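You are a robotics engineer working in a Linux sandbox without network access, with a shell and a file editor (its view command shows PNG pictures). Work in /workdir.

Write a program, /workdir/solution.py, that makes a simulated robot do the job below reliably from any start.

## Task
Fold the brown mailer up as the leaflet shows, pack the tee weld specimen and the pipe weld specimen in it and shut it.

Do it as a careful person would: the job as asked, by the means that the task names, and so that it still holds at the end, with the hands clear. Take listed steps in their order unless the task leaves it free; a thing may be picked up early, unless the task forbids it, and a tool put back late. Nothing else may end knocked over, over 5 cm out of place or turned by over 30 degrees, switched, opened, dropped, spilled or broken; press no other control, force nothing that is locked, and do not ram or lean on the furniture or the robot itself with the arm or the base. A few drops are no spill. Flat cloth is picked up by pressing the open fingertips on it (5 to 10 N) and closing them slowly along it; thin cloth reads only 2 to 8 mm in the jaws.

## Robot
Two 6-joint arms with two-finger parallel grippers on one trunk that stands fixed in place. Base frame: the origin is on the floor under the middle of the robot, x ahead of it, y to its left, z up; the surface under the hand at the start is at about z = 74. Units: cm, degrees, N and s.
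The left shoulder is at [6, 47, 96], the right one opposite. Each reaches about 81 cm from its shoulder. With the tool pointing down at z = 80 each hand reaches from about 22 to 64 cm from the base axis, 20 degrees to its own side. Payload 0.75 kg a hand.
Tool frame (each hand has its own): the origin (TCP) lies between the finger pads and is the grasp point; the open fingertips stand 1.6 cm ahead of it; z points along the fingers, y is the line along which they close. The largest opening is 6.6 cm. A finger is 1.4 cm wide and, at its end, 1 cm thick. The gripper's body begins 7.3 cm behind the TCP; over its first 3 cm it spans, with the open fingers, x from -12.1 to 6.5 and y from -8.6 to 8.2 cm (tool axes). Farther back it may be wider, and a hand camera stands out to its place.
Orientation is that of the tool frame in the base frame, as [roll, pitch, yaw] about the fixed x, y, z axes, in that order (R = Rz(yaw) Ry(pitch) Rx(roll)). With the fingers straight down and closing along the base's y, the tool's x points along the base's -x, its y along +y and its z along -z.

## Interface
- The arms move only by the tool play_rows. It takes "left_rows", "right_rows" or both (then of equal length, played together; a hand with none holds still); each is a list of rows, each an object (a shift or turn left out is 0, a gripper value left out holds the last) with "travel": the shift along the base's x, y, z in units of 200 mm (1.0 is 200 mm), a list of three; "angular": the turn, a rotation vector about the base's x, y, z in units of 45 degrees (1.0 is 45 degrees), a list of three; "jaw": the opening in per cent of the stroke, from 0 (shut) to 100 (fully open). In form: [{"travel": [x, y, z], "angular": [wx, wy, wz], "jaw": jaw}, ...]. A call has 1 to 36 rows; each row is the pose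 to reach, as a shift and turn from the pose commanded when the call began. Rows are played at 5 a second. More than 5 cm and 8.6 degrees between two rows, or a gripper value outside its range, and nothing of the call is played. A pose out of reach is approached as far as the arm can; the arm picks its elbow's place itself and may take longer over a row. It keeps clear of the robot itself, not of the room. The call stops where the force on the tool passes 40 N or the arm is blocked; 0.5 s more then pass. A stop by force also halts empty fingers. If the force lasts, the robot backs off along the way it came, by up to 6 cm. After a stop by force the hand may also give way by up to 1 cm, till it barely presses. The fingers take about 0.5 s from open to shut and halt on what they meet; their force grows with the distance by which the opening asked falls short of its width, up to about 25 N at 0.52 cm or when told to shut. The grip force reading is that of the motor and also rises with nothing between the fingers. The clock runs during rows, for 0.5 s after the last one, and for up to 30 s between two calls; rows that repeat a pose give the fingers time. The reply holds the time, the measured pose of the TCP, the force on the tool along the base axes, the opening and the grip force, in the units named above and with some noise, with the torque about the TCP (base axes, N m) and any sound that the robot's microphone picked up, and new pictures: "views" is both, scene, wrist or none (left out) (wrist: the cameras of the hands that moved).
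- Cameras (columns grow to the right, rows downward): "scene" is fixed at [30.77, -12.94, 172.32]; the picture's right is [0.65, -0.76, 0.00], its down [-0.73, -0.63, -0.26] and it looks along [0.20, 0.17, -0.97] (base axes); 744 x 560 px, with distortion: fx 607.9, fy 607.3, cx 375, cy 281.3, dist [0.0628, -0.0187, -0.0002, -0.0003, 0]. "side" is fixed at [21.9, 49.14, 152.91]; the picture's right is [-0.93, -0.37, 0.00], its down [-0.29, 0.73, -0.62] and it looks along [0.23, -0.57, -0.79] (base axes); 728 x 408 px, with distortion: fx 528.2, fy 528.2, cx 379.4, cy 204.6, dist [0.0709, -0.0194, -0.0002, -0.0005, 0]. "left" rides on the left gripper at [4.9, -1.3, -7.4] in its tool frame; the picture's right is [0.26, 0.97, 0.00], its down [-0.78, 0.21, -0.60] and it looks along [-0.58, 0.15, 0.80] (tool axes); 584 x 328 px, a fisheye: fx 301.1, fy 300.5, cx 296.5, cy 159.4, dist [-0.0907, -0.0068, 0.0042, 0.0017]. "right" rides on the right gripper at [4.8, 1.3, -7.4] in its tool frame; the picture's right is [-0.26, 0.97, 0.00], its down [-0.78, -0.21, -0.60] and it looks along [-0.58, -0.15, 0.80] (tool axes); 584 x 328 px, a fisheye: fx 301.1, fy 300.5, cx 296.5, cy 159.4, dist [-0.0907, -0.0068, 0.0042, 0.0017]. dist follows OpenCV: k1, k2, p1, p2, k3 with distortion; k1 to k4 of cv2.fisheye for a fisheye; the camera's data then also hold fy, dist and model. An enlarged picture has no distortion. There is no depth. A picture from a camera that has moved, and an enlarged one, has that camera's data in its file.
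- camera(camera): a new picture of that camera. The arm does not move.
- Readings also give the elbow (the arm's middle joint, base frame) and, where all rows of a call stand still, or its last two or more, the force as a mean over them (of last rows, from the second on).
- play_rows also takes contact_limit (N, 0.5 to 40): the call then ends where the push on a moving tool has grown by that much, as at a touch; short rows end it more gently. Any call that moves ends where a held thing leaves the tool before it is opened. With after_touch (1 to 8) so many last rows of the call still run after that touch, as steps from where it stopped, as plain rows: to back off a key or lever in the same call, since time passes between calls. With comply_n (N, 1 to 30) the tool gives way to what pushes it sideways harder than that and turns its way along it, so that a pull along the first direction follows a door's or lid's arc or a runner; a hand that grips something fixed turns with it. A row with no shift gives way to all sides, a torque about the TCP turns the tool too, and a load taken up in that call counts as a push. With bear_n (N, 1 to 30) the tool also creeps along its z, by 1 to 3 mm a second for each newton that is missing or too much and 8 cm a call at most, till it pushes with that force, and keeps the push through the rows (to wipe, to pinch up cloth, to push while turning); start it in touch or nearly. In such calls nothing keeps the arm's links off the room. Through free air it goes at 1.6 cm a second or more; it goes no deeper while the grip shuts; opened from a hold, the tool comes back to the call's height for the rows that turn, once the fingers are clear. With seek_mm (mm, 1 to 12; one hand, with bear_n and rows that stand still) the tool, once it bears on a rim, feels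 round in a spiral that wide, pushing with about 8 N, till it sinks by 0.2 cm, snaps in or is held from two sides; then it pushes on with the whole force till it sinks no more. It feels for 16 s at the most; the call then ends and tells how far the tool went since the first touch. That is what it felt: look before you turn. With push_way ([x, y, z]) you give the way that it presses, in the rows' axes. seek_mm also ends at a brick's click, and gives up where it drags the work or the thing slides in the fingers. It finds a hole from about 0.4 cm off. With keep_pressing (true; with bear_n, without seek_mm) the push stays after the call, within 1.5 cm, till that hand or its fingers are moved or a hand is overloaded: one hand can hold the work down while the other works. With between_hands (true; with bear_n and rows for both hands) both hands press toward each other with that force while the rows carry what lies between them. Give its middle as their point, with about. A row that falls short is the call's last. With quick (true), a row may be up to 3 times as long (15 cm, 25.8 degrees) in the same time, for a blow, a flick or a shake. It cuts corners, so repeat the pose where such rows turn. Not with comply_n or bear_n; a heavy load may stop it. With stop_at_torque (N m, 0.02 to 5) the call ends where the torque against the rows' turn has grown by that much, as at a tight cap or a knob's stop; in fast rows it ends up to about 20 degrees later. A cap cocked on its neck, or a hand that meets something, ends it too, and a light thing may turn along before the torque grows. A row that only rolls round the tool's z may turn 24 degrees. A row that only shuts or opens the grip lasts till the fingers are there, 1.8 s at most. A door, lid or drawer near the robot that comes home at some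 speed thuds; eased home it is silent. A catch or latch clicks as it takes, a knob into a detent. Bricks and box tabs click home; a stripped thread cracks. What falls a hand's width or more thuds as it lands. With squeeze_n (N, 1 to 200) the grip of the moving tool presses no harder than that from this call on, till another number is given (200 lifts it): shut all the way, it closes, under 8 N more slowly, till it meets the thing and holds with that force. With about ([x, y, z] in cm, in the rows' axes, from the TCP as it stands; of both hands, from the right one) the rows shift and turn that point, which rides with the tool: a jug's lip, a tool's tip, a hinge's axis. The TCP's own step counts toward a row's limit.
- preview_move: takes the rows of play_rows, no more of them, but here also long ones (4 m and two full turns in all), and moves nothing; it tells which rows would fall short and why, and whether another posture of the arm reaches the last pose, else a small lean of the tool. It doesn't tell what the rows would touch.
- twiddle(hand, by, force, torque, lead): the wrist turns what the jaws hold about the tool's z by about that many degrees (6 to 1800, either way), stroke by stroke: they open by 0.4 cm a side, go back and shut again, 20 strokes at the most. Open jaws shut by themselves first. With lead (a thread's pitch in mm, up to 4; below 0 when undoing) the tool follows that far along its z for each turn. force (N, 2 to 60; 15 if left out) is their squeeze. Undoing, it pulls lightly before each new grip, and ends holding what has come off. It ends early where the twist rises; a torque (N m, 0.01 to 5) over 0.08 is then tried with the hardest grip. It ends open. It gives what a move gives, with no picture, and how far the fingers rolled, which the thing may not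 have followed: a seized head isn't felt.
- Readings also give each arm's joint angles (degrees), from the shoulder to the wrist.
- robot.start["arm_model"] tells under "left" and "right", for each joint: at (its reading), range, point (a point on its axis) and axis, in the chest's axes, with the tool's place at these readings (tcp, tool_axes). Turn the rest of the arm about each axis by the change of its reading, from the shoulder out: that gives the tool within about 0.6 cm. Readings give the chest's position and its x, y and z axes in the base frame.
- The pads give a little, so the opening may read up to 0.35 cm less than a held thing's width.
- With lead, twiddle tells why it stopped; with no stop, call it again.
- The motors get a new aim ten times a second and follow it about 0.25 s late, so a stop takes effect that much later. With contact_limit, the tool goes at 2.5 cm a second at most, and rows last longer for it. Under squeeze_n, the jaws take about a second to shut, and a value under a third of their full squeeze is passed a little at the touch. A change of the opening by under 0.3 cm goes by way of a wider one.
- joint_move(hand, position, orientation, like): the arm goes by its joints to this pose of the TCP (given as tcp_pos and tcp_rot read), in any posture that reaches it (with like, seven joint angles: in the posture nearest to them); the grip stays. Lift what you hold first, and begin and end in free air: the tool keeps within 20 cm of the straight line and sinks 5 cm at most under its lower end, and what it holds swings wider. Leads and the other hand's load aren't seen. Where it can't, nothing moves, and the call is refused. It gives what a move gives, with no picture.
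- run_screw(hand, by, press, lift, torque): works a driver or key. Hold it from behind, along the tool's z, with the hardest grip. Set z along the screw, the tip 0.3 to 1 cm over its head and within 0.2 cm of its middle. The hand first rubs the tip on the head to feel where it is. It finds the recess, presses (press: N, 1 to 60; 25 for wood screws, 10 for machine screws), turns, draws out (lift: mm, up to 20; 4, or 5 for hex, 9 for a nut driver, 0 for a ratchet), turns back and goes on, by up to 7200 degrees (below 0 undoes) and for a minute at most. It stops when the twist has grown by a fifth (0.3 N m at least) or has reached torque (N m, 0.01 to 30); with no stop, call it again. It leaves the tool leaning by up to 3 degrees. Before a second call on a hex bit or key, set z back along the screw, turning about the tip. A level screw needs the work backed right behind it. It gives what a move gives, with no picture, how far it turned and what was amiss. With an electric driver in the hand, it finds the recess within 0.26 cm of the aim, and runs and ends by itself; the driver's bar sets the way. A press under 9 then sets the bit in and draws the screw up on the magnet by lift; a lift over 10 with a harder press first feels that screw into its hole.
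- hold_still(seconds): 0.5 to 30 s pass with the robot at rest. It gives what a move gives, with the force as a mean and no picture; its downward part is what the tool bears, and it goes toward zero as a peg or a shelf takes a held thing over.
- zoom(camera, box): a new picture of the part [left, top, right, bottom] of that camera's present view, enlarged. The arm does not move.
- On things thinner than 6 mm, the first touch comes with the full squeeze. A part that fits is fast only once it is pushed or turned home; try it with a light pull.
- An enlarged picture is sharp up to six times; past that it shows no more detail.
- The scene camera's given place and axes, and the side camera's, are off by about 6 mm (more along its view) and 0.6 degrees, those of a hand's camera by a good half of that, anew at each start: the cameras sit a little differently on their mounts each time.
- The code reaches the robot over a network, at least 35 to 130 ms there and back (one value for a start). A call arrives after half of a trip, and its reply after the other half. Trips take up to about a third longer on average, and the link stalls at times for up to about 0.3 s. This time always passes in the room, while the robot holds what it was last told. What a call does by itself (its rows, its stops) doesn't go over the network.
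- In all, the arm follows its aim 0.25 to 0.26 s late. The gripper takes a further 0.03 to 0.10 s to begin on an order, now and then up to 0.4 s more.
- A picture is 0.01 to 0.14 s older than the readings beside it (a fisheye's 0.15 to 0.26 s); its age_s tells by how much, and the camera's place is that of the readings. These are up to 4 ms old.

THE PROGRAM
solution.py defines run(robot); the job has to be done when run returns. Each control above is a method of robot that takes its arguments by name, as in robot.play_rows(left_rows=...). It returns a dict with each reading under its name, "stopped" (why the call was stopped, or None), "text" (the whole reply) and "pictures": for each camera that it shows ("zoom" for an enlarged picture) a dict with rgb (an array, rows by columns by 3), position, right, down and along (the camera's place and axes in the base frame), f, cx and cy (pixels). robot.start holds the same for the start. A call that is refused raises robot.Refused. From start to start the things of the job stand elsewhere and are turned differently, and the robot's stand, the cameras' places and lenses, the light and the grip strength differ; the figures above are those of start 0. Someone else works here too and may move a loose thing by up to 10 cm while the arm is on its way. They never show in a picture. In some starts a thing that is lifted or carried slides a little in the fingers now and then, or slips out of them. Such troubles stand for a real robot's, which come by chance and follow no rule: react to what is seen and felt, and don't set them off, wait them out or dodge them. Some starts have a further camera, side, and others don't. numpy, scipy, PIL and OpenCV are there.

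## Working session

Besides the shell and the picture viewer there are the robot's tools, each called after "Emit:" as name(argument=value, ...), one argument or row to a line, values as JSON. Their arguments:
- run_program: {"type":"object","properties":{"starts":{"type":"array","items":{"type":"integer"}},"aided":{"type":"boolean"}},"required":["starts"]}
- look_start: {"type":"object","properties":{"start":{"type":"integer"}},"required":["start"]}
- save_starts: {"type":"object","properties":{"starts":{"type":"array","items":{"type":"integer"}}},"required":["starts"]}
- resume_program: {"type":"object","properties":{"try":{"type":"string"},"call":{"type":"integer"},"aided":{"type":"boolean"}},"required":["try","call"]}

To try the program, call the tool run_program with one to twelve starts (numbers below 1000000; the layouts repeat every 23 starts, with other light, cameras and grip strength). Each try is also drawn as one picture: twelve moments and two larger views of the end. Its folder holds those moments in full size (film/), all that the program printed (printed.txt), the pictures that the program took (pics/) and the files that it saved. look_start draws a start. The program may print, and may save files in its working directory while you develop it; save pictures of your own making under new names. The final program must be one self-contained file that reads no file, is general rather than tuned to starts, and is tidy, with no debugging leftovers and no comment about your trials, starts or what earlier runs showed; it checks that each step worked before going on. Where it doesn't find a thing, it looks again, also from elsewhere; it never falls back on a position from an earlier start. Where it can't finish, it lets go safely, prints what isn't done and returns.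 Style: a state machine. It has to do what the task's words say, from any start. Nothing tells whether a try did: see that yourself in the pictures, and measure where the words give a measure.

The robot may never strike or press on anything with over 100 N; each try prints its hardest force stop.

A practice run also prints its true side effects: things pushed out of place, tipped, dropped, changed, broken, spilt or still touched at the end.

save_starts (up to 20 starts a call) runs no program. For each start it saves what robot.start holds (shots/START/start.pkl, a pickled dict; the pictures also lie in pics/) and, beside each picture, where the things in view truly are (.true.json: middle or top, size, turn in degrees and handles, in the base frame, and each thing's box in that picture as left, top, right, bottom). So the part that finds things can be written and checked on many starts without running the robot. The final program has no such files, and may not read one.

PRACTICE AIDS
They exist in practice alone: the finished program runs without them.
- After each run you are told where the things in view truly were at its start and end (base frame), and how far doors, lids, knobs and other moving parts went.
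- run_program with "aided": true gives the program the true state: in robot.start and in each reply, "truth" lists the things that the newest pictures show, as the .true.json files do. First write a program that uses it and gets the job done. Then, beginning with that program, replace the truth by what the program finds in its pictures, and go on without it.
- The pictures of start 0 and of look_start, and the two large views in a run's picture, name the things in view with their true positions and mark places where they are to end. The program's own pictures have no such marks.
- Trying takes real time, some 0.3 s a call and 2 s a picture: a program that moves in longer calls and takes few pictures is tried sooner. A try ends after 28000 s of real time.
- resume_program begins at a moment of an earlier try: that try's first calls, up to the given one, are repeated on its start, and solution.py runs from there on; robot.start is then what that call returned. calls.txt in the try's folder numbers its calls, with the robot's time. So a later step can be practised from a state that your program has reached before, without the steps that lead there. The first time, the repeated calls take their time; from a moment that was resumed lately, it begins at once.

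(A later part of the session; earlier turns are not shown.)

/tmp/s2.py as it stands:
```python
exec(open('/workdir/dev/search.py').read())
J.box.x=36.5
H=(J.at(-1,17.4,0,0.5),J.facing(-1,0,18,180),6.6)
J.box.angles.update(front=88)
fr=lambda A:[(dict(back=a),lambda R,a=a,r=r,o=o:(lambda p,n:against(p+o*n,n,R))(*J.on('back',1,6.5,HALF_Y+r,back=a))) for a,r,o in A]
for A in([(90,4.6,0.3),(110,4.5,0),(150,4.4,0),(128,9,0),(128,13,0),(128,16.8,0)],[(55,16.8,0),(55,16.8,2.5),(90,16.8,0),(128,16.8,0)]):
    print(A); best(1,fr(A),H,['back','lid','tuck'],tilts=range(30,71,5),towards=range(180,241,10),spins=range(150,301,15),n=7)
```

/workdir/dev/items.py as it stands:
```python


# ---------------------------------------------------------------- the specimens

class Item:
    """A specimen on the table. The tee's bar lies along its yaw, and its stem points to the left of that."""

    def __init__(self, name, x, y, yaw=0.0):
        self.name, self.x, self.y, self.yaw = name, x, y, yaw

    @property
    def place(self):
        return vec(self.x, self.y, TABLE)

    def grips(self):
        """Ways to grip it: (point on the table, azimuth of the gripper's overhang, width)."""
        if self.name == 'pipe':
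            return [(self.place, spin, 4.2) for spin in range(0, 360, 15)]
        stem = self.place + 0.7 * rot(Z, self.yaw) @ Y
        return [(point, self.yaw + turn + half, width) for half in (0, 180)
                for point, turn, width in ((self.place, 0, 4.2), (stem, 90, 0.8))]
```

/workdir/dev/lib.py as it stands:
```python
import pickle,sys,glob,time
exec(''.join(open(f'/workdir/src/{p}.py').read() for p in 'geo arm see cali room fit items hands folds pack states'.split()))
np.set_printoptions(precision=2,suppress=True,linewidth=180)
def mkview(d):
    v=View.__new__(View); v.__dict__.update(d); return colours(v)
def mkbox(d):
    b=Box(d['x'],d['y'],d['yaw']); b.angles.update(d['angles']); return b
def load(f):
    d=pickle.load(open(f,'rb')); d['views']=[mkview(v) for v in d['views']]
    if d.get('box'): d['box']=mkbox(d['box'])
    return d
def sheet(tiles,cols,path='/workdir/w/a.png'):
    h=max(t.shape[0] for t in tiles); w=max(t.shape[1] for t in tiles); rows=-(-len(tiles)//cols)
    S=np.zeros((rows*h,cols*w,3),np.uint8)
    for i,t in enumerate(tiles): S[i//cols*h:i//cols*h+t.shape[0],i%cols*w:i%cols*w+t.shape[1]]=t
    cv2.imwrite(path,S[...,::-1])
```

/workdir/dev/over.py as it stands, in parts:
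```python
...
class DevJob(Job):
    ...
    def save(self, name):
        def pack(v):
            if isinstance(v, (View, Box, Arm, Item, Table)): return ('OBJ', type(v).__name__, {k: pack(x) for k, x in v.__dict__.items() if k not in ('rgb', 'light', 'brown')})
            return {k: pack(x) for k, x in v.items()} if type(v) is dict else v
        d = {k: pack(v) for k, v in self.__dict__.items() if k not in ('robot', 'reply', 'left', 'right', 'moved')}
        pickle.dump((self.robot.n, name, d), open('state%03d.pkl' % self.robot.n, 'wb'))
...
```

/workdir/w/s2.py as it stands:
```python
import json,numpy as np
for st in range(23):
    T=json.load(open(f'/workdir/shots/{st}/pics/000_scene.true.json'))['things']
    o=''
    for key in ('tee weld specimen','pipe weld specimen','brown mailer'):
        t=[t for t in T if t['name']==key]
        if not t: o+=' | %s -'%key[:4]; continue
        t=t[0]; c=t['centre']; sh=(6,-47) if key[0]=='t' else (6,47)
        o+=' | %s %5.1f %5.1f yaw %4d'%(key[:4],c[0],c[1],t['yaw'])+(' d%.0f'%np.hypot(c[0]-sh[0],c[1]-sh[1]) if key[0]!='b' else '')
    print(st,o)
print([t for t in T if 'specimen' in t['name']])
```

```bash
cd /workdir && cat > /tmp/m.py <<'E'
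from PIL import Image
fs=['shots/204/pics/000_scene.png','shots/202/pics/000_scene.png','runs/066_start120/pics/000_scene.png','shots/209/pics/000_right.png','shots/231/pics/000_right.png','shots/36/pics/000_left.png','shots/249/pics/000_right.png','shots/218/pics/000_left.png','runs/066_start117/pics/000_right.png']
W=Image.new('RGB',(3*500,376+2*282))
for i,f in enumerate(fs):
    im=Image.open(f); im.thumbnail((500,376)); W.paste(im,((i%3)*500,[0,376,658][i//3]))
W.save('w/a.png')
E
python3 /tmp/m.py; cat src/items.py
```

```text
# ---------------------------------------------------------------- the specimens and the table

class Item:
    """A specimen that lies flat. The tee's bar lies along its yaw, and its stem points to the left of that."""

    def __init__(self, name, x, y, yaw=0.0, merit=0.0):
        self.name, self.x, self.y, self.yaw, self.merit = name, x, y, yaw, merit

    @property
    def place(self):
        return vec(self.x, self.y, TABLE)

    def grips(self):
        """Ways to grip it: (point on the table, azimuth of the gripper's overhang, width)."""
        if self.name == 'pipe':
            return [(self.place, spin, 4.2) for spin in range(0, 360, 15)]
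        stem = self.place + 0.5 * rot(Z, self.yaw) @ Y
        return [(point, self.yaw + turn + half, width) for half in (0, 180)
                for point, turn, width in ((self.place, 0, 4.2), (stem, 90, 0.8))]


HEIGHT = 1.6
# how dark the shade round its foot is, how bright its top may be, its radius with that shade, and a sure match
LOOKS = {'tee': (1.3, (-0.4, 0.3), 3.6, 0.73), 'pipe': (1.6, (-1.0,), 3.2, 0.57)}
ON_CARD = {'tee': (0.0, (1.6,), 3.2, 0.66), 'pipe': (0.0, (2.5,), 2.7, 0.62)}


def details(image, step):
    return cv2.GaussianBlur(image, (0, 0), 0.12 / step) - cv2.GaussianBlur(image, (0, 0), 0.7 / step)


def likeness(name, yaw, eye, grid, step):
    """A specimen as the eye sees it, drawn in the plane of its top: that top, its sides, and the shade round its foot."""
    def cover(down, welds):
        x, y = ((grid + (grid - eye[:2]) * down / eye[2]) @ rot(Z, yaw)[:2, :2]).transpose(2, 0, 1)
        if name == 'pipe':
            depth = 0.23 - np.abs(np.hypot(x, y) - 1.87)
        else:
            depth = np.max([np.minimum(2.5 - np.abs(x), 0.4 - np.abs(y + 1.7)), np.minimum(0.4 - np.abs(x), 2.1 - np.abs(y)),
                            np.minimum(welds - np.hypot(x, y + 1.3), y + 1.3)], 0)
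        return np.clip(0.5 + depth / step, 0, 1).astype(np.float32)

    layers = [cover(down, 1.2) for down in np.linspace(0, HEIGHT, 4)]
    top, figure = cover(0, 0), np.max(layers, 0)
    return top, figure - top, cv2.GaussianBlur(layers[-1], (0, 0), 0.8 / step) * (1 - figure)


def match_item(view, name, middle, half, step, yaws, on_card):
    """A specimen's best place within half of a point, and by how much that is better than a sure match.

    On the table it shows by its brightness and its shade, on card by being grey.
    """
    dark, gleams, radius, sure = (ON_CARD if on_card else LOOKS)[name]
    z, n, m = TABLE + HEIGHT + CARD * on_card, int((half + 4) / step), int(4 / step)
    grid = np.mgrid[-n:n + 1, -n:n + 1].transpose(1, 2, 0) * step
    pixels = view.project(np.dstack([grid + middle[:2], np.full(grid.shape[:2], z)]))
    brown, used = sample(view.brown, pixels), view.inside(pixels).astype(np.float32)
    image = -np.clip(brown, 0, 1) if on_card else np.log(sample(view.light, pixels) + 0.15)
    if not on_card:
        card = cv2.erode((brown > 0.55).astype(np.uint8), np.ones((int(1.2 / step),) * 2))
        used *= cv2.dilate(card, np.ones((int(1.7 / step),) * 2)) == 0
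    around = cv2.GaussianBlur(image * used, (0, 0), 1 / step) / (cv2.GaussianBlur(used, (0, 0), 1 / step) + 1e-4)
    image = details(np.where(used > 0, image, around), step) * used
    patch = grid[n - m:n + m + 1, n - m:n + m + 1]
    disc = (np.linalg.norm(patch, axis=2) < radius).astype(np.float32)
    noise = 0.06 if on_card else 0.02
    energy = np.sqrt(np.maximum(cv2.matchTemplate(image * image, disc, cv2.TM_CCORR), 0) + noise ** 2 * disc.sum())
    found = []
    for yaw in yaws if name == 'tee' else [0]:
        top, sides, shade = likeness(name, yaw, view.position - (*middle[:2], z), patch, step)
        for gleam in gleams:
            model = details(gleam * top + (sides if on_card else -sides) - dark * shade, step) * disc
            score = cv2.matchTemplate(image, model / np.linalg.norm(model), cv2.TM_CCORR) / energy
            i, j = np.unravel_index(score.argmax(), score.shape)
            found.append(Item(name, *grid[i + m, j + m] + middle[:2], yaw, score[i, j] - sure))
    return max(found, key=merit)


def merit(item):
    return item.merit


def find_item(view, name, middle, radius, on_card=False):
    """What is most like a specimen within a radius of a point."""
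    tile = 4 if view.fisheye else 9
    steps = np.arange(tile - radius, radius, 2 * tile)
    spots = [middle + vec(x, y, 0) for x in steps for y in steps]
    found = [match_item(view, name, spot, tile, 0.25, range(0, 360, 15), on_card) for spot in spots]
    return max((match_item(view, name, item.place, 0.6, 0.1, item.yaw + np.arange(-10, 11, 2.5), on_card)
                for item in sorted(found, key=merit)[-3:]), key=merit)


def gaps(points, others):
    """Each point's distance, seen from above, from the nearest of the others."""
    if not len(others):
        return np.full(len(points), np.inf)
    return cKDTree(np.asarray(others)[:, :2]).query(np.asarray(points)[:, :2])[0]


class Table:
    """Where the table is bare, where the leaflet's pictures are, and where the mailer is to be worked on."""

    def __init__(self, view, box):
        grid = table_grid(1.0, (10, 85), (-60, 60)).reshape(-1, 3)
        pixels = view.project(grid)
        seen, blank = view.inside(pixels), gaps(grid, card_points(box)) < 1.6
        brown, light = sample(view.brown, pixels), sample(view.light, pixels)
        around = np.median(light[seen & ~blank & (gaps(grid, card_points(box)) < 5)])
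        self.leaflet = grid[seen & (brown > 0.6) & (gaps(grid, card_points(box)) > 3) & (grid[:, 0] > box.x)]
        bare = blank | (seen & (light > 0.8 * around))
        self.bare, self.barred = grid[bare], grid[~bare]
        self.flat = min((Box(x, y, SQUARE) for x in np.arange(29.5, 35.1, 0.5) for y in range(-6, 7, 2)), key=self.drawbacks)
        self.work, self.middle = Box(36.0, self.flat.y, SQUARE), Box(35.5, 0, SQUARE)

    def drawbacks(self, flat):
        """Of a place for the flat blank: it must lie on the table and clear of the leaflet."""
        borne = np.r_[flat.world([(x, y, 0) for x in (-14, 14) for y in (-3, 0, 3)]),
                      Box(36.0, flat.y, SQUARE).world([(-19, y, 0) for y in (-6, 0, 6)])]
        crowded = max(4.5 - gaps(flat.world(RIM[0]), self.leaflet).min(), 0)
        return 5 * crowded + (gaps(borne, self.bare) > 0.8).sum() + 0.1 * abs(flat.y) + 0.2 * (35 - flat.x)

    def in_use(self, box):
        """Points over which the mailer or the fingers will pass."""
        places = [box.toward(self.flat, f) for f in np.linspace(0, 1, 9)] + [self.work]
        reach = [(s * x, y, 0) for s in (1, -1) for x in (12, 16, 20, 24, 27) for y in (-7, 0, 7) if x < 21 or y == 0]
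        return np.concatenate([card_points(Box(b.x, b.y, b.yaw)) for b in places]
                              + [self.work.world(reach), self.flat.world(reach + [(15, 16.7, 0)])])
```

View /workdir/w/a.png

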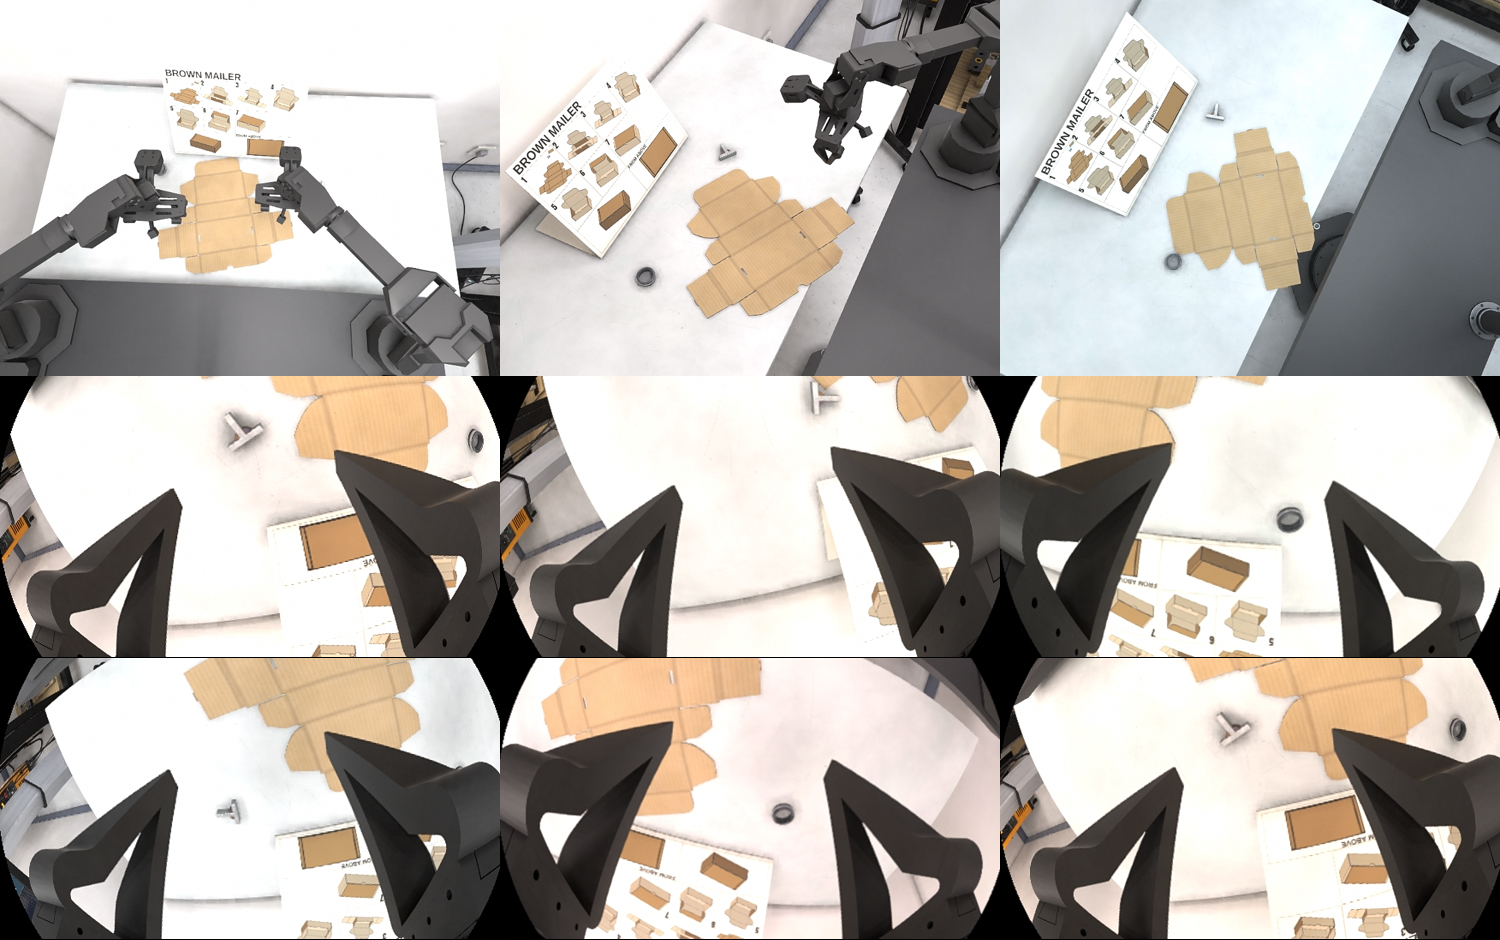

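```bash
cd /workdir && cat src/pack.py; sed -n 88,160p src/folds.py; grep -n "LOOK\|>>\|!!" runs/069_start139/log.txt | sed -n 8,26p | cut -c1-260
```

```text
# ---------------------------------------------------------------- handling the specimens

SPECIMENS = ('tee', 'pipe')
LEAN = 16


class Packing(Folds):

    def __init__(self, robot):
        super().__init__(robot)
        self.items = {}

    def on_floor(self, item):
        x, y, _ = np.abs(self.box.local(item.place))
        return x < 8 and y < 4.5

    def in_box(self, name):
        return self.on_floor(self.items[name])

    def hand_view(self, arm):
        self.wait(0.7)
        return Shot(arm, self.picture(arm.name)).view

    def look_inside(self, arm):
        """Looks for the specimens on the mailer's floor; returns the names of those that lie there."""
        self.travel({arm: (self.at(1, 0, -3, 10), self.box.R @ tool(270, 26, 90), OPEN)})
        view = self.hand_view(arm)
        found = [find_item(view, name, self.box.origin, 8, True) for name in SPECIMENS]
        found = {item.name: item for item in found if item.merit > 0 and self.on_floor(item)}
        self.items.update(found)
        return list(found)

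    def find_items(self, names):
        """Looks for specimens with the scene camera, moving the arms aside to one place after another."""
        best = {name: Item(name, 0, 0, merit=-1) for name in names}
        for which in range(len(PARKING)):
            self.travel({arm: self.park_pose(arm, which) for arm in self.arms.values()})
            last = [self.items[name].place for name in names if name in self.items]
            for middle in last + [vec(48, -27, TABLE), vec(48, 27, TABLE)]:
                view = self.overhead(middle, 30)
                for on_card in (False, True)[:1 + (which > 0)]:
                    for name in [name for name in names if best[name].merit <= 0]:
                        best[name] = max(best[name], find_item(view, name, middle, 36, on_card), key=merit)
                if min(map(merit, best.values())) > 0:
                    return self.items.update(best)
        least = min(best.values(), key=merit)
        if least.merit < -0.12:
            raise Trouble('the %s specimen was not found' % least.name)
        self.items.update(best)

    def close_look(self, arm, item):
        """The specimen as the hand's camera sees it; where it was expected, a weak match will do."""
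        view = self.hand_view(arm)
        for radius, on_card in ((4, False), (12, False), (12, True)):
            seen = find_item(view, item.name, item.place, radius, on_card)
            if seen.merit > (-0.25 if np.linalg.norm(seen.place - item.place) < 0.8 else -0.05):
                return seen
        return None

    def grip_for(self, item):
        """The best way to take a specimen: the arm, its pose, its tilt and the width to be held."""
        others = [other.place + Z for other in self.items.values() if other.name != item.name]
        leaflet = self.table.leaflet[gaps(self.table.leaflet, [item.place]) < 22]
        leaflet = [p + vec(0.5 * h - 3.5, 0, h) for p in leaflet[::3] for h in (2, 8, 14)]
        for arm in sorted(self.arms.values(), key=lambda arm: arm.side * (self.box.y - item.y)):
            points, ways = np.vstack([self.obstacles(arm), *others, *leaflet]), []
            for tilt in (LEAN, 0, -16, 32, -32, 42):
                for point, spin, width in item.grips():
                    R = tool(spin, tilt, spin + 180)
                    tip = point + (0.2 + clearance(R, 0)) * Z + 0.5 * R[:, 2] * (1, 1, 0)
                    qs = [arm.solve(tip + h * Z, R, HOME, 6) for h in (0, 9)]
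                    if all(q is not None and q[4] > 20 for q in qs):
                        room = min(room_around(tip + h * Z, R, OPEN, points) for h in (0, 4.5, 9))
                        worth = 40 * min(room, 2) - abs(tilt - LEAN) - 2 * width - 0.1 * abs(qs[0][5] + 120 * arm.side)
                        ways.append((worth, arm, tip, R, tilt, width))
            if ways:
                return max(ways, key=lambda way: way[0])[1:]
        raise Trouble('the %s specimen is out of reach' % item.name)

    def hover(self, name):
        """Brings a hand over a specimen, looking at it on the way down; returns the grip, or None if it has moved."""
        item = self.items[name]
        arm, tip, R, tilt, width = self.grip_for(item)
        self.travel({arm: (tip + 9 * Z, R, OPEN)})
        for _ in range(2):
            seen = self.close_look(arm, item)
            self.items[name] = seen or item
            if not seen or np.linalg.norm(seen.place - item.place) > 1.5 or abs(wrap(seen.yaw - item.yaw)) > 12:
                self.go(arm, (vec(*arm.aim[0][:2], tip[2] + 9),), speed=10)
                return None
            turn = rot(Z, wrap(seen.yaw - item.yaw))
            item, tip, R = seen, seen.place + turn @ (tip - item.place), turn @ R
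            self.go(arm, (tip + 4 * Z, R), speed=10)
        self.settle(arm)
        return arm, tip, R, tilt, width

    def pick(self, name):
        """Takes a specimen off the table."""
        grip = self.hover(name) or self.hover(name) or self.hover(name)
        if not grip:
            raise Trouble('the %s specimen is not where it was seen' % name)
        arm, tip, R, tilt, width = grip
        self.go(arm, (tip,), speed=5)
        self.go(arm, (None, None, 0), speed=8, hold=3, squeeze_n=200)
        if not width - 0.7 < arm.gap < width + 0.9:
            raise Trouble('the %s specimen is not in the fingers' % name)
        self.go(arm, (tip + 3 * Z,), speed=6, carrying=True)
        return arm, tip, R, tilt

    def let_go(self, arm):
        self.go(arm, (None, None, min(arm.gap + 1.2, OPEN)), speed=4, hold=2)

    def stow(self, name):
        """Sets a specimen down at the nearest free spot that is in easy reach."""
        arm, tip, R, _ = self.pick(name)
        item, spots = self.items[name], self.table.bare
        reach = gaps(spots, arm.points[1:2])
        room = np.minimum(gaps(spots, self.table.in_use(self.box)) - 7, gaps(spots, self.table.leaflet) - 12)
        room = np.minimum(room, gaps(spots, self.table.barred) - 4)
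        room = np.minimum(room, gaps(spots, [other.place for other in self.items.values() if other is not item]) - 10)
        cost = 10 * np.maximum(-room, 0) + 10 * np.maximum(np.abs(reach - 45) - 7, 0) + gaps(spots, [item.place])
        for spot in spots[np.argsort(cost)[:40]]:
            for yaw in (0, 30, -30, 60, -60):
                there = spot + rot(Z, yaw) @ (tip - item.place), rot(Z, yaw) @ R
                if all(arm.solve(there[0] + h * Z, there[1], margin=6) is not None for h in (0, 8)):
                    self.go(arm, (there[0] + 3 * Z, there[1]), (there[0] + 0.25 * Z,), speed=8, carrying=True)
                    self.items[name] = Item(name, *spot[:2], item.yaw + yaw)
                    self.let_go(arm)
                    self.rise(arm, by=8)
                    self.travel({arm: self.park_pose(arm)})
                    return
        self.go(arm, (tip,), speed=6)
        raise Trouble('there is no spot for the %s specimen' % name)

    def pack(self, name):
        """Lays a specimen on the mailer's floor, beside the other one."""
        arm, _, _, tilt = self.pick(name)
        packed = [self.box.local(self.items[other].place)[0] for other in SPECIMENS if other != name and self.in_box(other)]
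        s = -np.sign(packed[0]) if packed else -arm.side
        R = self.box.R @ tool(270, LEAN, 90)
        tip = self.at(s, 3.2, 0.2, CARD + 0.3 + clearance(R, 0) + 2.3 * sind(abs(LEAN - tilt)))
        self.go(arm, (arm.aim[0] + 4.5 * Z,), speed=8, carrying=True)
        self.travel({arm: (tip + self.way(0, -1.5, 7.5), R)}, carrying=True)
        self.settle(arm)
        self.go(arm, (tip + self.way(0, -0.5, 3),), (tip,), speed=6, carrying=True)
        self.let_go(arm)
        self.go(arm, (tip + self.way(0, -2, 9),), speed=10)
        self.look_inside(arm)
        self.wait(8)
        self.sweep(arm, 'back', lambda a: self.wing_grip(a, -3), 54, 12)
        self.box.angles.update(back=46, wingR=3)
        self.go(arm, self.wing_grip(53, -3, 0, 1.3), self.wing_grip(53, -3, 0, 1.3, 6), speed=12, squeeze_n=200)
        self.rise(holder, by=8)

    def front_grip(self, wall, floor=0.0, lead=0.0, play=0.0, out=0.0):
        """Fingers astride the front wall's edge. Wall and floor are slopes; the fingers are steeper by lead."""
        hinge = vec(4.6, HALF_Y - 2 * HALF_Y * cosd(floor), 2 * HALF_Y * sind(floor) + 0.4)
        edge = hinge + WALL * vec(0, -cosd(wall), sind(wall))
        up, normal = vec(0, -cosd(wall + lead), sind(wall + lead)), vec(0, sind(wall + lead), cosd(wall + lead))
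        along = -up * cosd(8) - X * sind(8)
        across = 3.3 * sind(lead) / cosd(lead)
        return (self.box.world(edge + (out - 3.3) * up + across / 2 * normal),
                self.box.R @ np.array([np.cross(along, normal), -normal, along]).T, min(across + 2 * play, OPEN))

    def raise_front(self, place, most=110):
        """Presses the raised lid down, which tips the front wall into the air, and bends that wall in the other hand."""
        arm, holder, back = self.right, self.left, self.box.angles['back']
        R = self.facing(-1, 0, 22, 135)

        def on_lid(angle, off=0.0):
            point, normal = self.on('lid', -1, 4.0, HALF_Y + 10.0, back=angle, lid=0)
            return against(point - off * normal, -normal, R)

        self.go(holder, (on_lid(back)[0] + 5 * Z, R, 0), on_lid(back, 1.5))
        self.go(holder, *[on_lid(a) for a in span(back, 2)], speed=6)
        floor = back - 4
        wall = floor + max(self.box.angles['front'], 0)
        lead = max(72 - wall, 0)
        self.go(arm, self.front_grip(wall, floor, lead, 3, 12), self.front_grip(wall, floor, lead, 3, 5))
        self.settle(arm)
        self.go(arm, self.front_grip(wall, floor, lead, 3), self.front_grip(wall, floor, lead, 0.2), speed=6)
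        self.go(arm, *[self.front_grip(wall + a, floor, lead - a) for a in span(0, lead, 5)], speed=4, hold=2)
        self.go(holder, (holder.aim[0] + 14 * Z,), self.look_pose(-1))
        self.go(arm, *[self.front_grip(np.interp(f, (0, floor), (85, wall + lead)), f) for f in span(floor, 0, 5)], speed=10)
        self.box = self.box.toward(place, 1).bent({'front': 85})
        self.go(arm, self.front_grip(85), speed=6)
        self.sweep(arm, 'front', self.front_grip, most, 10)
        self.wait(5)
        self.go(arm, *[self.front_grip(a) for a in span(most, 80)], self.front_grip(60, 0, 20, 3), speed=10, hold=2)
        self.box.angles['front'] = 60
        self.rise(arm, by=8)

    # ------------------------------------------------------------ front and back walls

    def nearer(self):
        """The side whose hand is nearer to the mailer."""
        return 1 if self.box.y < 2.5 else -1

    def hold_flap(self, s, y=0.0, jaw=OPEN, give=1.1):
        """Presses a side flap onto the table."""
        spot, R = self.at(s, 17.8, y, 0), self.facing(s, 0, 18, 180)
        self.go(self.hand(s), (spot + 12 * Z, R, jaw))
        self.press({self.hand(s): (spot, R, jaw)}, give=give)

    def level_floor(self):
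        """Sets down a mailer that rests tipped toward its lid."""
        s = self.nearer()
        self.hold_flap(s, -1.0, 0.0, 0.3)
        self.box.angles['floor'] = 0.0
        self.rise(self.hand(s), by=12)

    def set_front(self, most=158):
        s = self.nearer()
        arm, holder, R = self.hand(s), self.hand(-s), self.facing(s, 105, 20, 195)

        def pose(front, off=0.0):
            point, normal = self.on('front', s, -3.0, -HALF_Y - np.interp(front, (90, 125), (4.9, 4.4)), front=front)
            if front < 90:
                point, normal = point - self.way(0, cosd(front), 0), self.way(0, -1, 0)
            return against(point + off * normal, normal, R)

47:!! not reached: squaring the blank
48:>> squaring the blank #118 t193
56:LOOK #130 q[0.61] (29.0 -0.6 -84)  | err
57:!! not reached: squaring the blank
58:>> squaring the blank #130 t213
66:LOOK #143 q[0.64] (29.5 -0.3 -86)  | err
67:>> raising a wing #143 t234
86:LOOK #171 q[0.65] (29.9 -0.7 -85) wingR=47 | err
87:>> lifting the lid #171 t277
99:LOOK #190 q[0.51] (29.7 -0.7 -86) back=40 wingR=7 | err
100:>> raising the front wall #190 t325
104:!! #198 None ['right hand out of reach, approached as far as the arm can: row 5 (row 5: the arm would mee']
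106:!! trouble: a pose was out of reach @ ['raise_front']
110:LOOK #207 q[0.58] (30.0 -0.7 -85) floor=41 front=-2 back=39 | err [-0.96 -0.16 -0.14]
111:!! not reached: raising the front wall
112:>> setting the floor down #207 t360
118:LOOK #219 q[0.51] (29.8 -0.7 -86) floor=0 | err
119:>> raising the front wall #219 t385
123:!! #224 None ['right hand out of reach, approached as far as the arm can: row 5 (row 5: the arm would mee']
```

```bash
cd /workdir && sed -n 36,46p runs/069_start139/log.txt | cut -c1-220; sed -n 100,107p runs/069_start139/log.txt | cut -c1-220; grep -n "^198\|^197" runs/069_start139/calls.txt | cut -c1-700; cat src/room.py; cat dev/s2.py; cat dev/cl.py
```

```text
  stow.rise #104 t167 l[-13.4 35. 8.6] e[0. 0.2 -0.1] g5.3 |
  stow.travel #105 t173 l[-38.8 26.3 18.1] e[0.2 0.1 0.1] g6.5 |
>> squaring the blank #105 t173
  drag #106 t176 l[-11.1 8. 10.] e[0.2 -0. 0.] g0.0 r[14. -0. 10.2] e[0. -0. 0.2] g0.0 |
  press #107 t177 l[-11.1 8. 1.2] e[0.2 -0. 0.1] g0.0 r[14. 0.1 1.2] e[0. 0.1 0.1] g0.0 |
  press #110 t181 l[-11.3 7.9 0.2] e[0. -0.1 0.6] g0.0 r[14. 0. 0.1] e[0. 0. 0.3] g0.0 |
  press #111 t182 r[14. 0. 0.1] e[0. 0. 0.4] g0.0 |
  drag #112 t186 l[-11.8 18.8 0.1] e[0.3 -0.7 0.5] g0.0 r[7.1 0.9 0.1] e[1.2 0.8 0.5] g0.0 | box(28.9 -1.9 74.1 -81 0)
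  drag.rise #113 t189 l[-11.6 7.9 9.4] e[-0.3 -0.1 -0.2] g0.0 r[13.9 -0. 9.6] e[-0.1 -0. -0.] g0.0 |
  look.travel #114 t192 r[22. 0.1 19.1] e[0. 0.1 0.1] g6.6 l[-21.8 0. 19.1] e[0.2 0. 0.1] g6.6 |
LOOK #118 q[0.6] (28.9 -1.7 -81)  | err
>> raising the front wall #190 t325
  raise_front #191 t334 l[-3.8 11.4 8.4] e[0.2 -0. 0.2] g0.0 |
  raise_front #192 t337 l[-3.9 15. 1.1] e[0.1 -0.1 0.] g0.0 | box(31.0 -0.7 77.5 -85 40)
  raise_front #193 t339 r[4.7 -7.7 12.1] e[0.1 -0.3 0.3] g6.6 |
!! #198 None ['right hand out of reach, approached as far as the arm can: row 5 (row 5: the arm would mee']
  raise_front #200 t347 r[4.7 -6. 7.6] e[-0. 0. -0.] g6.6 |
!! trouble: a pose was out of reach @ ['raise_front']
  withdraw #201 t350 r[5.8 -8.4 17.1] e[0.1 0.1 -0.] g6.6 |
197:197 344.0 s play_rows
198:198 345.7 s play_rows


# ---------------------------------------------------------------- room to move in

def gripper_blocks(jaw):
    """The gripper as blocks in its own axes, from the tip: their middles and half sizes."""
    half = jaw / 2
    bounds = np.array([(-0.9, 0.9, half + 1.2, -3.2, 0), (-1.8, 1.8, half + 2.2, -6, -3.2), (-2.8, 2.8, half + 3.2, -8.9, -6),
                       (-2.8, 2.8, 8.6, -11.5, -8.9), (-3.6, 6.5, 2.6, -11.5, -8.9), (-12.1, 0, 2.4, -15, -8.9),
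                       (-3.5, 3.5, 3.5, -24, -11.5)])
    low, high = np.c_[bounds[:, 0], -bounds[:, 2], bounds[:, 3]], bounds[:, [1, 2, 4]]
    return (low + high) / 2, (high - low) / 2


LATTICE = np.array([(x, y, z) for x in (-1, 0, 1) for y in np.linspace(-1, 1, 5) for z in (-1, 0, 1)])


def gripper_points(tip, R, jaw):
    middles, halves = gripper_blocks(jaw)
    return tip + (middles[:, None] + halves[:, None] * LATTICE).reshape(-1, 3) @ R.T


def room_around(tip, R, jaw, points):
    """The gripper's distance from the points, from the robot's trunk and, but for its fingers, from the table."""
    middles, halves = gripper_blocks(jaw)
    own = gripper_points(tip, R, jaw)
    room = min(own[2 * len(LATTICE):, 2].min() - TABLE, np.maximum(own[:, 0] - 16, own[:, 2] - 83).min() - 1.5)
    local = (points - tip) @ R
    local = local[np.abs(local - (0, 0, -10)).max(1) < 20]
    return min(room, (np.abs(local[:, None] - middles) - halves).max(2).min(initial=9))


def face_points(outline, spacing=1.5):
    grid = np.mgrid[-21:22:spacing, -12:27:spacing, 0:1].reshape(3, -1).T
    return np.r_[grid[within(outline, grid)], edge_points(outline, 1.0)[0]]


FACES = {name: face_points(panel[3]) for name, panel in PANELS.items()}


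def card_points(box):
    places = placements(box.angles)
    return box.world(np.concatenate([FACES[name] @ R.T + t for name, (R, t) in places.items()]))


def clearance(R, jaw):
    """How far the lowest corner of the fingers lies under their middle."""
    return abs(R[2, 1]) * (1.0 + jaw / 2) + abs(R[2, 0]) * 0.7


def against(point, normal, R):
    """The pose in which the shut fingers' end touches a face at a point."""
    n = np.abs(normal @ R)
    return point + normal * (0.7 * n[0] + n[1] + CARD / 2), R, 0.0
"""helpers for offline clearance search on the src/ parts"""
exec(open('/workdir/dev/reach.py').read().split("if __name__")[0])
exec(open('/workdir/dev/grip.py').read())
from scipy.spatial import ConvexHull
from functools import lru_cache
@lru_cache(None)
def hulls(jaw,side):
    o={}
    for n,B in gripper_boxes(jaw,side).items():
        H=ConvexHull(B); pts=np.concatenate([B]+[B[i]+(B[j]-B[i])*np.linspace(0,1,4)[1:-1,None] for i in range(len(B)) for j in range(i)])
        o[n]=(np.unique(H.equations.round(4),axis=0),pts,B)
    return o
PP={}
for n in NAMES:
    g=np.stack(np.meshgrid(np.arange(-22,22,1.),np.arange(-12,27,1.),[0]),-1).reshape(-1,3); PP[n]=np.r_[g[within(PANELS[n][3],g)],edge_points(PANELS[n][3],.6)[0]]
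def cloud(box,angles,touch=()):
    pl=placements({**box.angles,**angles}); W={n:box.world(PP[n]@pl[n][0].T+pl[n][1]) for n in NAMES}
    W={n:p for n,p in W.items() if p[:,2].max()>74.5}; lab=np.concatenate([[n]*len(p) for n,p in W.items()])
    return np.concatenate(list(W.values())),lab,np.isin(lab,touch)
def clear(s,pose,C,O=None):
    tip,R,jaw=pose; P,lab,touch=C; L=((P-tip)@R); best=(9,'')
    if O is not None: LO=(O-tip)@R
    for part,(E,pts,B) in hulls(round(jaw,1),-s).items():
        w=tip+B@R.T; d=(L@E[:,:3].T+E[:,3]).max(1); t=part[:3]
        d=d+np.where(touch,{'tip':3,'roo':1.0}.get(t,0),{'tip':.4}.get(t,0)); i=d.argmin()
        best=min(best,(d[i],t+'/'+lab[i]),(np.maximum(w[:,0]-16,w[:,2]-83).min()-2,t+'/trunk'))
        if t!='tip': best=min(best,(w[:,2].min()-74+(t=='roo'),t+'/table'))
        if O is not None: best=min(best,((LO@E[:,:3].T+E[:,3]).max(1).min()-1.5,t+'/other'))
    return best
def others(s,pose):
    return None if pose is None else np.concatenate([pose[0]+p@pose[1].T for _,p,_ in hulls(round(pose[2],1),s).values()])
def job(pose=(37,0,-90),angles={}):
    j=Job(Rb); j.box=Box(*pose).bent(angles); return j
def margin(arm,tip,R):
    low,high=arm.low,arm.high; arm.low,arm.high=low-15,high+15
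    q=arm.solve(tip,R,HOME); arm.low,arm.high=low,high
    if q is None: return -20,None
    m=np.minimum(q-low,high-q); m[2]=min(m[2],q[2]-20); m[4]=min(m[4],q[4]-12); m=m-(2,1.5,1.5,5,5,5)
    return m.min(),q
"""cl.py step...: least clearances along a primitive (card angles as at the END of each call, so sweeps are approximate)"""
exec(open('/workdir/dev/s2.py').read())
pose=eval(__import__('os').environ.get('POSE','(36,0,-90)'))
for name in sys.argv[1:]:
    j=dry(name,pose); print(name,j.worst); best={}; n=0
    groups=[]
    for r in j.rows:
        if groups and groups[-1][0][:2]==r[:2] and groups[-1][0][3]==r[3] and groups[-1][0][4]==r[4]: groups[-1].append(r)
        else: groups.append([r])
    for g,nx in zip(groups,groups[1:]+groups[-1:]):
        for i,(fn,ln,poses,h,ang) in enumerate(g):
            f=(i+1)/len(g); a={k:ang[k]+f*(nx[0][4][k]-ang[k]) for k in ang}; s=1 if h=='right' else -1
            c=clear(s,poses[h],cloud(j.box,a),others(s,poses['left' if s>0 else 'right']))
            k=(fn,ln,h[0]); best[k]=min(best.get(k,(9,)),(round(float(c[0]),1),c[1],round(f,1)))
    print('   ','; '.join('%s:%d %s %s %s(%s)'%(*k,*v) for k,v in best.items() if v[0]<1.0))
```

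```bash
cd /workdir && grep -rhoE "would meet[^')]{0,80}" runs/*/printed.txt runs/*/log.txt 2>/dev/null | sort | uniq -c | sort -rn | head; grep -n "would\|out of reach" dev/over.py src/arm.py | cut -c1-220; sed -n 150,291p src/arm.py; for d in runs/06[5-9]_start*; do grep -A0 -B3 ">> raising the front wall" $d/log.txt | grep LOOK | head -1 | cut -c1-75 | sed "s/^/${d##*start} /"; done | sort -t'(' -k2 | head -8
```

```text
     16 would meet
      1 would meet the robot
dev/over.py:36:            if out.get('stopped') or 'out of reach' in out.get('text', ''): log('!! #%d' % self.n, str(out.get('stopped'))[:90], [l[:90] for l in out['text'].split('\n') if 'reach' in l])
src/arm.py:80:        """True joint angles for a pose, or None where it is out of reach."""
src/arm.py:259:            if stopped or 'out of reach' in reply['text']:
src/arm.py:265:                    raise Trouble(stopped or 'a pose was out of reach')
            arm.take(reply)
        return reply

    def send(self, arm, q):
        """Sends an arm to joint angles; this also fixes the commanded pose anew."""
        arm.trim[:] = 0
        p, R = arm.order = arm.order_for(q, arm.way)
        arm.aim_q, arm.aim = q, arm.chain(q)[:2]
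        self.take(self.robot.joint_move(
            hand=arm.name, position=(p - TIP * R[:, 2]).tolist(), like=np.insert(q - arm.offset, 2, 0).tolist(),
            orientation=Rotation.from_matrix(R).as_euler('xyz', degrees=True).tolist()))

    def recover(self, arm):
        """After a stop, tells an arm to stay where it is."""
        arm.way = np.zeros(6)
        try:
            self.send(arm, arm.q + arm.offset)
        except self.robot.Refused:
            arm.order = arm.read
            arm.rest_here()

    def jump(self, arm, tip, R):
        """Goes by the joints to a pose in free air."""
        q = arm.solve(tip, R, HOME)
        if q is None:
            raise Trouble('the %s hand cannot reach its place' % arm.name)
        arm.way = np.sign(q - arm.aim_q)
        self.send(arm, q)
        if self.reply['stopped']:
            self.recover(arm)
            raise Trouble('the %s arm was stopped on its way' % arm.name)

    def plan(self, paths, speed=None):
        """The stops (tip, R, jaw, joints) along waypoints (tip, R, jaw), in which None keeps the last value.

        paths: arm -> waypoints. Without a speed it is a move through free air, on which the wrist may unwind.
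        """
        keys = {}
        for arm, path in paths.items():
            keys[arm] = [(*arm.aim, arm.jaw, arm.aim_q)]
            for point in path:
                last = keys[arm][-1]
                tip, R, jaw = (old if new is None else new for new, old in zip((*point, None, None), last[:3]))
                q = arm.solve(tip, R, last[3] if speed else HOME)
                if q is None:
                    raise Trouble('the %s hand cannot reach %s' % (arm.name, np.round(tip, 1)))
                keys[arm].append((tip, R, jaw, q))
        speed = speed or 16.0
        stops = {arm: [] for arm in keys}
        for i in range(1, max(len(k) for k in keys.values())):
            ends = {arm: [k[min(j, len(k) - 1)] for j in (i - 1, i)] for arm, k in keys.items()}
            need = 1
            for arm, (a, b) in ends.items():
                axes = [arm.chain(a[3] + f * (b[3] - a[3]))[1] for f in np.linspace(0, 1, 7)]
                turn = 6 * max(np.degrees(np.linalg.norm(rotvec(B @ A.T))) for A, B in zip(axes, axes[1:]))
                need = max(need, np.linalg.norm(b[0] - a[0]) / (speed / 5), abs(b[2] - a[2]) / (speed / 4),
                           turn / min(speed / 2, 7.0), np.abs(b[3] - a[3]).max() / 9)
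            n = int(np.ceil(need - 1e-6))
            for arm, (a, b) in ends.items():
                stops[arm] += [arm.between(a, b, (k + 1) / n) for k in range(n)]
        return stops

    def move(self, paths, speed=None, hold=0, **options):
        return self.follow(self.plan(paths, speed), hold, **options)

    def go(self, arm, *path, **options):
        return self.move({arm: path}, **options)

    def follow(self, stops, hold=0, **options):
        steps, count = {}, max(map(len, stops.values())) + hold
        for arm, row in stops.items():
            if np.linalg.norm(row[-1][0] - arm.aim[0]) > 12:
                arm.trim[:] = 0
            order, way, turned, steps[arm] = arm.order, arm.way, arm.aim_q, []
            for tip, R, jaw, q in row + row[-1:] * (count - len(row)):
                moved = np.abs(q - turned) > 0.05
                way, turned = np.where(moved, np.sign(q - turned), way), np.where(moved, q, turned)
                order = one_row(order, arm.order_for(q, way))
                steps[arm].append((order, jaw, (tip, R), q, way))
        return self.play(steps, **options)

    def creep(self, arm, shift, rows):
        """Shifts a hand slowly and evenly, taking up the joints' friction on the way."""
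        (tip, R), q0, way0 = arm.aim, arm.aim_q, arm.way
        q = arm.solve(tip + shift, R)
        if q is None:
            raise Trouble('the %s hand cannot reach %s' % (arm.name, np.round(tip + shift, 1)))
        way = np.where(np.abs(q - q0) > 0.05, np.sign(q - q0), way0)
        return self.play({arm: [(arm.order_for(q0 + f * (q - q0), way0 + f * (way - way0)), arm.jaw,
                                 (tip + f * shift, R), q0 + f * (q - q0), way) for f in np.linspace(0, 1, rows + 1)[1:]]})

    def play(self, steps, carrying=False, **options):
        """Plays the steps. Card that slides in the fingers stops a call; that matters only when carrying."""
        count, done, slips, self.moved = len(next(iter(steps.values()))), 0, 0, list(steps)
        while done < count:
            size = int(np.ceil((count - done) / np.ceil((count - done) / 36)))
            rows = {}
            for arm, part in steps.items():
                p0, R0 = arm.order
                rows[arm.name + '_rows'] = [
                    dict(travel=((p - TIP * R[:, 2] - p0 + TIP * R0[:, 2]) / 20).tolist(),
                         angular=(np.degrees(rotvec(R @ R0.T)) / 45).tolist(),
                         jaw=float(np.clip(100 * jaw / OPEN, 0, 100))) for (p, R), jaw, *_ in part[done:done + size]]
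            reply = self.take(self.robot.play_rows(**rows, **options))
            stopped = reply['stopped']
            row = re.search(r'row (\d+)', stopped or '')
            done += min(int(row.group(1)), size) if row else size
            for arm, part in steps.items():
                arm.order, arm.jaw, arm.aim, arm.aim_q, arm.way = part[done - 1]
            if stopped or 'out of reach' in reply['text']:
                slid = 'left the tool' in (stopped or '')
                for arm in steps if slid else self.arms.values():
                    self.recover(arm)
                slips += 1
                if carrying or slips > 4 or not slid:
                    raise Trouble(stopped or 'a pose was out of reach')
                done -= 1
        return self.reply

    def settle(self, *arms, within=0.12):
        """In free air, corrects what the servos fall short of their aim."""
        self.wait()
        for _ in range(3):
            steps = {}
            for arm in arms:
                q = arm.solve(*arm.pose(), margin=-5)
                if q is None or np.linalg.norm(arm.error()) < within:
                    continue
                short = np.clip(arm.aim_q - q, -0.7, 0.7)
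                short[np.abs(short) < 0.06] = 0
                arm.trim += 0.8 * short
                way = np.where(short != 0, np.sign(short), arm.way)
                steps[arm] = [(arm.order_for(arm.aim_q, way), arm.jaw, arm.aim, arm.aim_q, way)] * 3
            if not steps:
                break
            self.play(steps)

    def wait(self, seconds=0.5):
        self.take(self.robot.hold_still(seconds=seconds))

    def picture(self, camera):
        return self.robot.camera(camera=camera)['pictures'][camera]
139 LOOK #190 q[0.51] (29.7 -0.7 -86) back=40 wingR=7 | err
93 LOOK #190 q[0.55] (30.4 4.9 -84) back=40 wingR=7 | err
117 LOOK #170 q[0.56] (30.7 -1.5 -88) back=40 wingR=7 | err
140 LOOK #168 q[0.56] (30.9 -1.7 -87) back=41 wingR=8 | err
148 LOOK #153 q[0.55] (30.9 0.3 -88) back=40 wingR=7 | err
102 LOOK #183 q[0.55] (30.9 0.4 -88) back=40 wingR=7 | err
107 LOOK #161 q[0.57] (31.1 -0.2 -92) back=40 wingR=5 | err
131 LOOK #155 q[0.56] (31.7 1.0 -92) back=41 wingR=8 | err
```

```bash
cd /workdir && cat dev/mk2.py; cut -c1-210 dev/over.py | tail -62; cat dev/reach.py | cut -c1-200
```

```text
"""mk2.py [final] [true] [stop=STATE] [resume=RUNDIR:CALL] -> solution.py"""
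import sys,glob,base64,zlib,ast,os
os.chdir('/workdir'); o=dict((a.split('=',1)+[1])[:2] for a in sys.argv[1:])
s=''.join(open(f'src/{p}.py').read() for p in 'geo arm see cali room fit items hands folds pack states'.split())
if 'final' not in o:
    res=''
    if 'resume' in o:
        r,n=o['resume'].split(':'); d=sorted(glob.glob(f'runs/{r}'))[0]; res=base64.b64encode(zlib.compress(open(f'{d}/state{int(n):03d}.pkl','rb').read())).decode()
    s+=f'\n\nRESUME={res!r}\nSTOP={o.get("stop","")!r}\nSYNC={o.get("sync","")!r}\nHACK={o.get("hack","")!r}\n'+open('dev/over.py').read()
ast.parse(s); open('solution.py','w').write(s)
        if MOCKED():
            self.travel({arm: (self.at(1, 0, -2, 10), self.box.R @ tool(270, LEAN, 90), OPEN)}); n = TAG[0].split()[2]; self.items[n] = Item(n, *tip[:2]); return [n]
        out = super().look_inside(arm); log('INSIDE #%d' % self.robot.n, *[self.item_error(self.items[n]) for n in out])
        if self.gauge:
            for n in SPECIMENS:
                t = Item(n, *self.to_gauge(LATEST[n]))
                if self.on_floor(t) and n not in out: log('!! missed inside', n)
        return out
    def item_error(self, i):
        t = self.to_gauge(LATEST[i.name]) if self.gauge else (i.x, i.y, i.yaw)
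        return '%s(%.1f %.1f %.0f) m%.2f err(%.1f %.1f %.0f)' % (i.name, i.x, i.y, i.yaw, i.merit, i.x - t[0], i.y - t[1], wrap(i.yaw - t[2]) if i.name == 'tee' else 0)
    def attempt(self, state):
        if STOP and state.name.startswith(STOP): raise Stop()
        TAG[0] = state.name; self.save(state.name)
        log('>>', state.name, '#%d t%.0f' % (self.robot.n, self.reply['clock']))
        def act():
            try: state.act()
            except (Trouble, self.robot.Refused) as e:
                log('!! trouble:', str(e)[:100], '@', [f.name for f in traceback.extract_tb(sys.exc_info()[2]) if f.name not in SKIP][1:]); raise
        super().attempt(state._replace(act=act))
        if state.reached and not state.reached(): log('!! not reached:', state.name)
    def save(self, name):
        def pack(v):
            if isinstance(v, (View, Box, Arm, Item, Table)): return ('OBJ', type(v).__name__, {k: pack(x) for k, x in v.__dict__.items() if k not in ('rgb', 'light', 'brown')})
            return {k: pack(x) for k, x in v.items()} if type(v) is dict else v
        d = {k: pack(v) for k, v in self.__dict__.items() if k not in ('robot', 'reply', 'left', 'right', 'moved')}
        pickle.dump((self.robot.n, name, d), open('state%03d.pkl' % self.robot.n, 'wb'))
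    def states(self):
        states = super().states()
        if self.__dict__.get('begin'):
            i = [s.name for s in states].index(self.begin)
            states = [s._replace(reached=lambda: True) if k < i and i > 8 else s for k, s in enumerate(states)]
        return states
def unpack(v):
    if isinstance(v, tuple) and len(v) == 3 and isinstance(v[0], str) and v[0] == 'OBJ':
        o = object.__new__(globals()[v[1]]); o.__dict__ = unpack(v[2]); return o
    return {k: unpack(x) for k, x in v.items()} if type(v) is dict else v

def run(robot):
    robot = Spy(robot)
    try:
        if RESUME:
            robot.n, name, d = pickle.loads(zlib.decompress(base64.b64decode(RESUME)))
            job = DevJob.__new__(DevJob); job.__dict__.update(unpack(d)); job.robot = robot; job.reply = dict(clock=0)
            job.left, job.right = job.arms['left'], job.arms['right']; job.begin = name if name != 'sliding' else job.to_do[0]
            if job.table: job.table.__dict__.setdefault('middle', Box(35.5, 0, SQUARE))
            if MOCKED():
                for h, a in job.arms.items(): a.offset = a.offset * 0; a.aim_q = a.solve(*a.aim); MOCK.q[h] = a.aim_q; MOCK.cmd[h] = a.order = a.aim; MOCK.jaw[h] = a.jaw
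                MOCK.n = robot.n
            job.__dict__.setdefault('moved', []); job.__dict__.setdefault('troubled', False); job.__dict__.setdefault('clicked', set()); job.firm.add('floor')
            exec(HACK)
            if SYNC:
                job.take(robot.start); job.withdraw() if [job.recover(a) for a in job.arms.values()] else 0; job.look(SYNC.split(','))
        else:
            job = DevJob(robot)
        job.work(); robot.hold_still(seconds=30); robot.camera(camera='scene'); log('== DONE t%.0f' % job.reply['clock'], {k: LATEST.get(k) for k in ('lid', 'tuck', 'front', 'back')})
    except Stop:
        log('== stop t%.0f' % job.reply['clock'])
    except (Trouble, robot.Refused) as e:
        log('== GAVE UP', e, job.to_do[0]); job.withdraw()
    except Exception:
        log('== CRASH', traceback.format_exc()[-900:])
"""reach.py [step...]: joint margins of each primitive over box poses (no robot)."""
exec(open('/workdir/dev/lib.py').read())
st=pickle.load(open('/workdir/shots/14/start.pkl','rb'))
class Rb:
    start=st
    class Refused(Exception): pass
class Dry(Job):
    def follow(self,stops,hold=0,**k):
        f=sys._getframe(1)
        while f.f_code.co_name in('move','go','sweep','travel','rise','press','<dictcomp>'): f=f.f_back
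        for arm,row in stops.items():
            for tip,R,jaw,q in row:
                m=np.minimum(q-LOW,HIGH-q); m[2]=min(m[2],q[2]-20); m=m-(2,1.5,1.5,5,5,5); j=m.argmin()
                if m[j]<self.worst[0]: self.worst=(m[j],'%s:%d %s j%d=%.0f'%(f.f_code.co_name,f.f_lineno,arm.name[0],j+1,q[j]))
                self.rows.append((f.f_code.co_name,f.f_lineno,{a.name:((tip,R,jaw) if a is arm else (*a.aim,a.jaw)) for a in self.arms.values()},arm.name,dict(self.box.angles)))
            arm.aim,arm.jaw,arm.aim_q=row[-1][:2],row[-1][2],row[-1][3]; arm.q=arm.aim_q; arm.read=arm.aim; arm.gap=arm.jaw
    def settle(self,*a,**k): pass
    def wait(self,*a,**k): pass
    def creep(self,arm,shift,rows): self.go(arm,(arm.aim[0]+shift,),speed=2)
    def look_inside(self,arm): pass
    def check_grip(self,*a): pass
A0=dict(back=40,wingR=4); A1=dict(A0,front=60); A2=dict(A0,front=85); A3=dict(A2,back=85); A4=dict(A3,fearR=88,bearR=88); A5=dict(A4,fearL=88,bearL=88); A6=dict(A5,outerL=38)
A7=dict(A6,outerR=90,topR=90,innerR=90); A8=dict(A7,outerL=90,topL=90,innerL=90); A9=dict(A8,wingR=92,wingL=92); A10=dict(A9,tuck=46)
STEPS=dict(retip=(dict(A0,front=77,floor=30),lambda j:j.level_floor()),reback=(A3,lambda j:j.set_back()),refront=(A2,lambda j:j.set_front()),repress=(A7,lambda j:j.lock_side(1)),repressL=(A8,lambda j:
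 startL=(A5,lambda j:j.start_side(-1)),lockR=(A6,lambda j:j.lock_side(1)),relockR=(dict(A6,outerR=52,topR=50,innerR=50),lambda j:j.lock_side(1)),lockL=(A7,lambda j:j.lock_side(-1)),wingR=(A8,lambda j:
 tuck=(A9,lambda j:j.fold_tuck()),shut=(A10,lambda j:j.shut_lid()),slide=(A3,lambda j:j.slide(Box(37,0,-90))))
def dry(name,pose):
    global LOW,HIGH
    j=Dry(Rb); LOW,HIGH=j.left.low.copy(),j.left.high.copy()
    for a in j.arms.values(): a.low=a.low-12; a.high=a.high+12
    j.box=Box(*pose).bent(STEPS[name][0]); j.worst=(99,''); j.rows=[]
    for s in (1,-1):
        a=j.hand(s); t,R,jaw=j.look_pose(s); a.q=a.aim_q=a.solve(t,R,HOME); a.aim=a.read=(t,R)
    try: STEPS[name][1](j)
    except Trouble as e: j.worst=(-20,str(e)[-40:])
    return j
if __name__=='__main__':
  poses=eval(os.environ.get('POSES','[(37,0,-90),(39,3,-90),(39,-3,-90),(35,3,-96),(35,-3,-84),(38,0,-96),(38,0,-84)]')) if (os:=__import__('os')) else 0
  for name in sys.argv[1:] or STEPS:
    r=[dry(name,p).worst for p in poses]; print('%-11s'%name,' '.join('%4.0f'%w[0] for w in r),'|',min(r)[1],'|',r[0][1])
```

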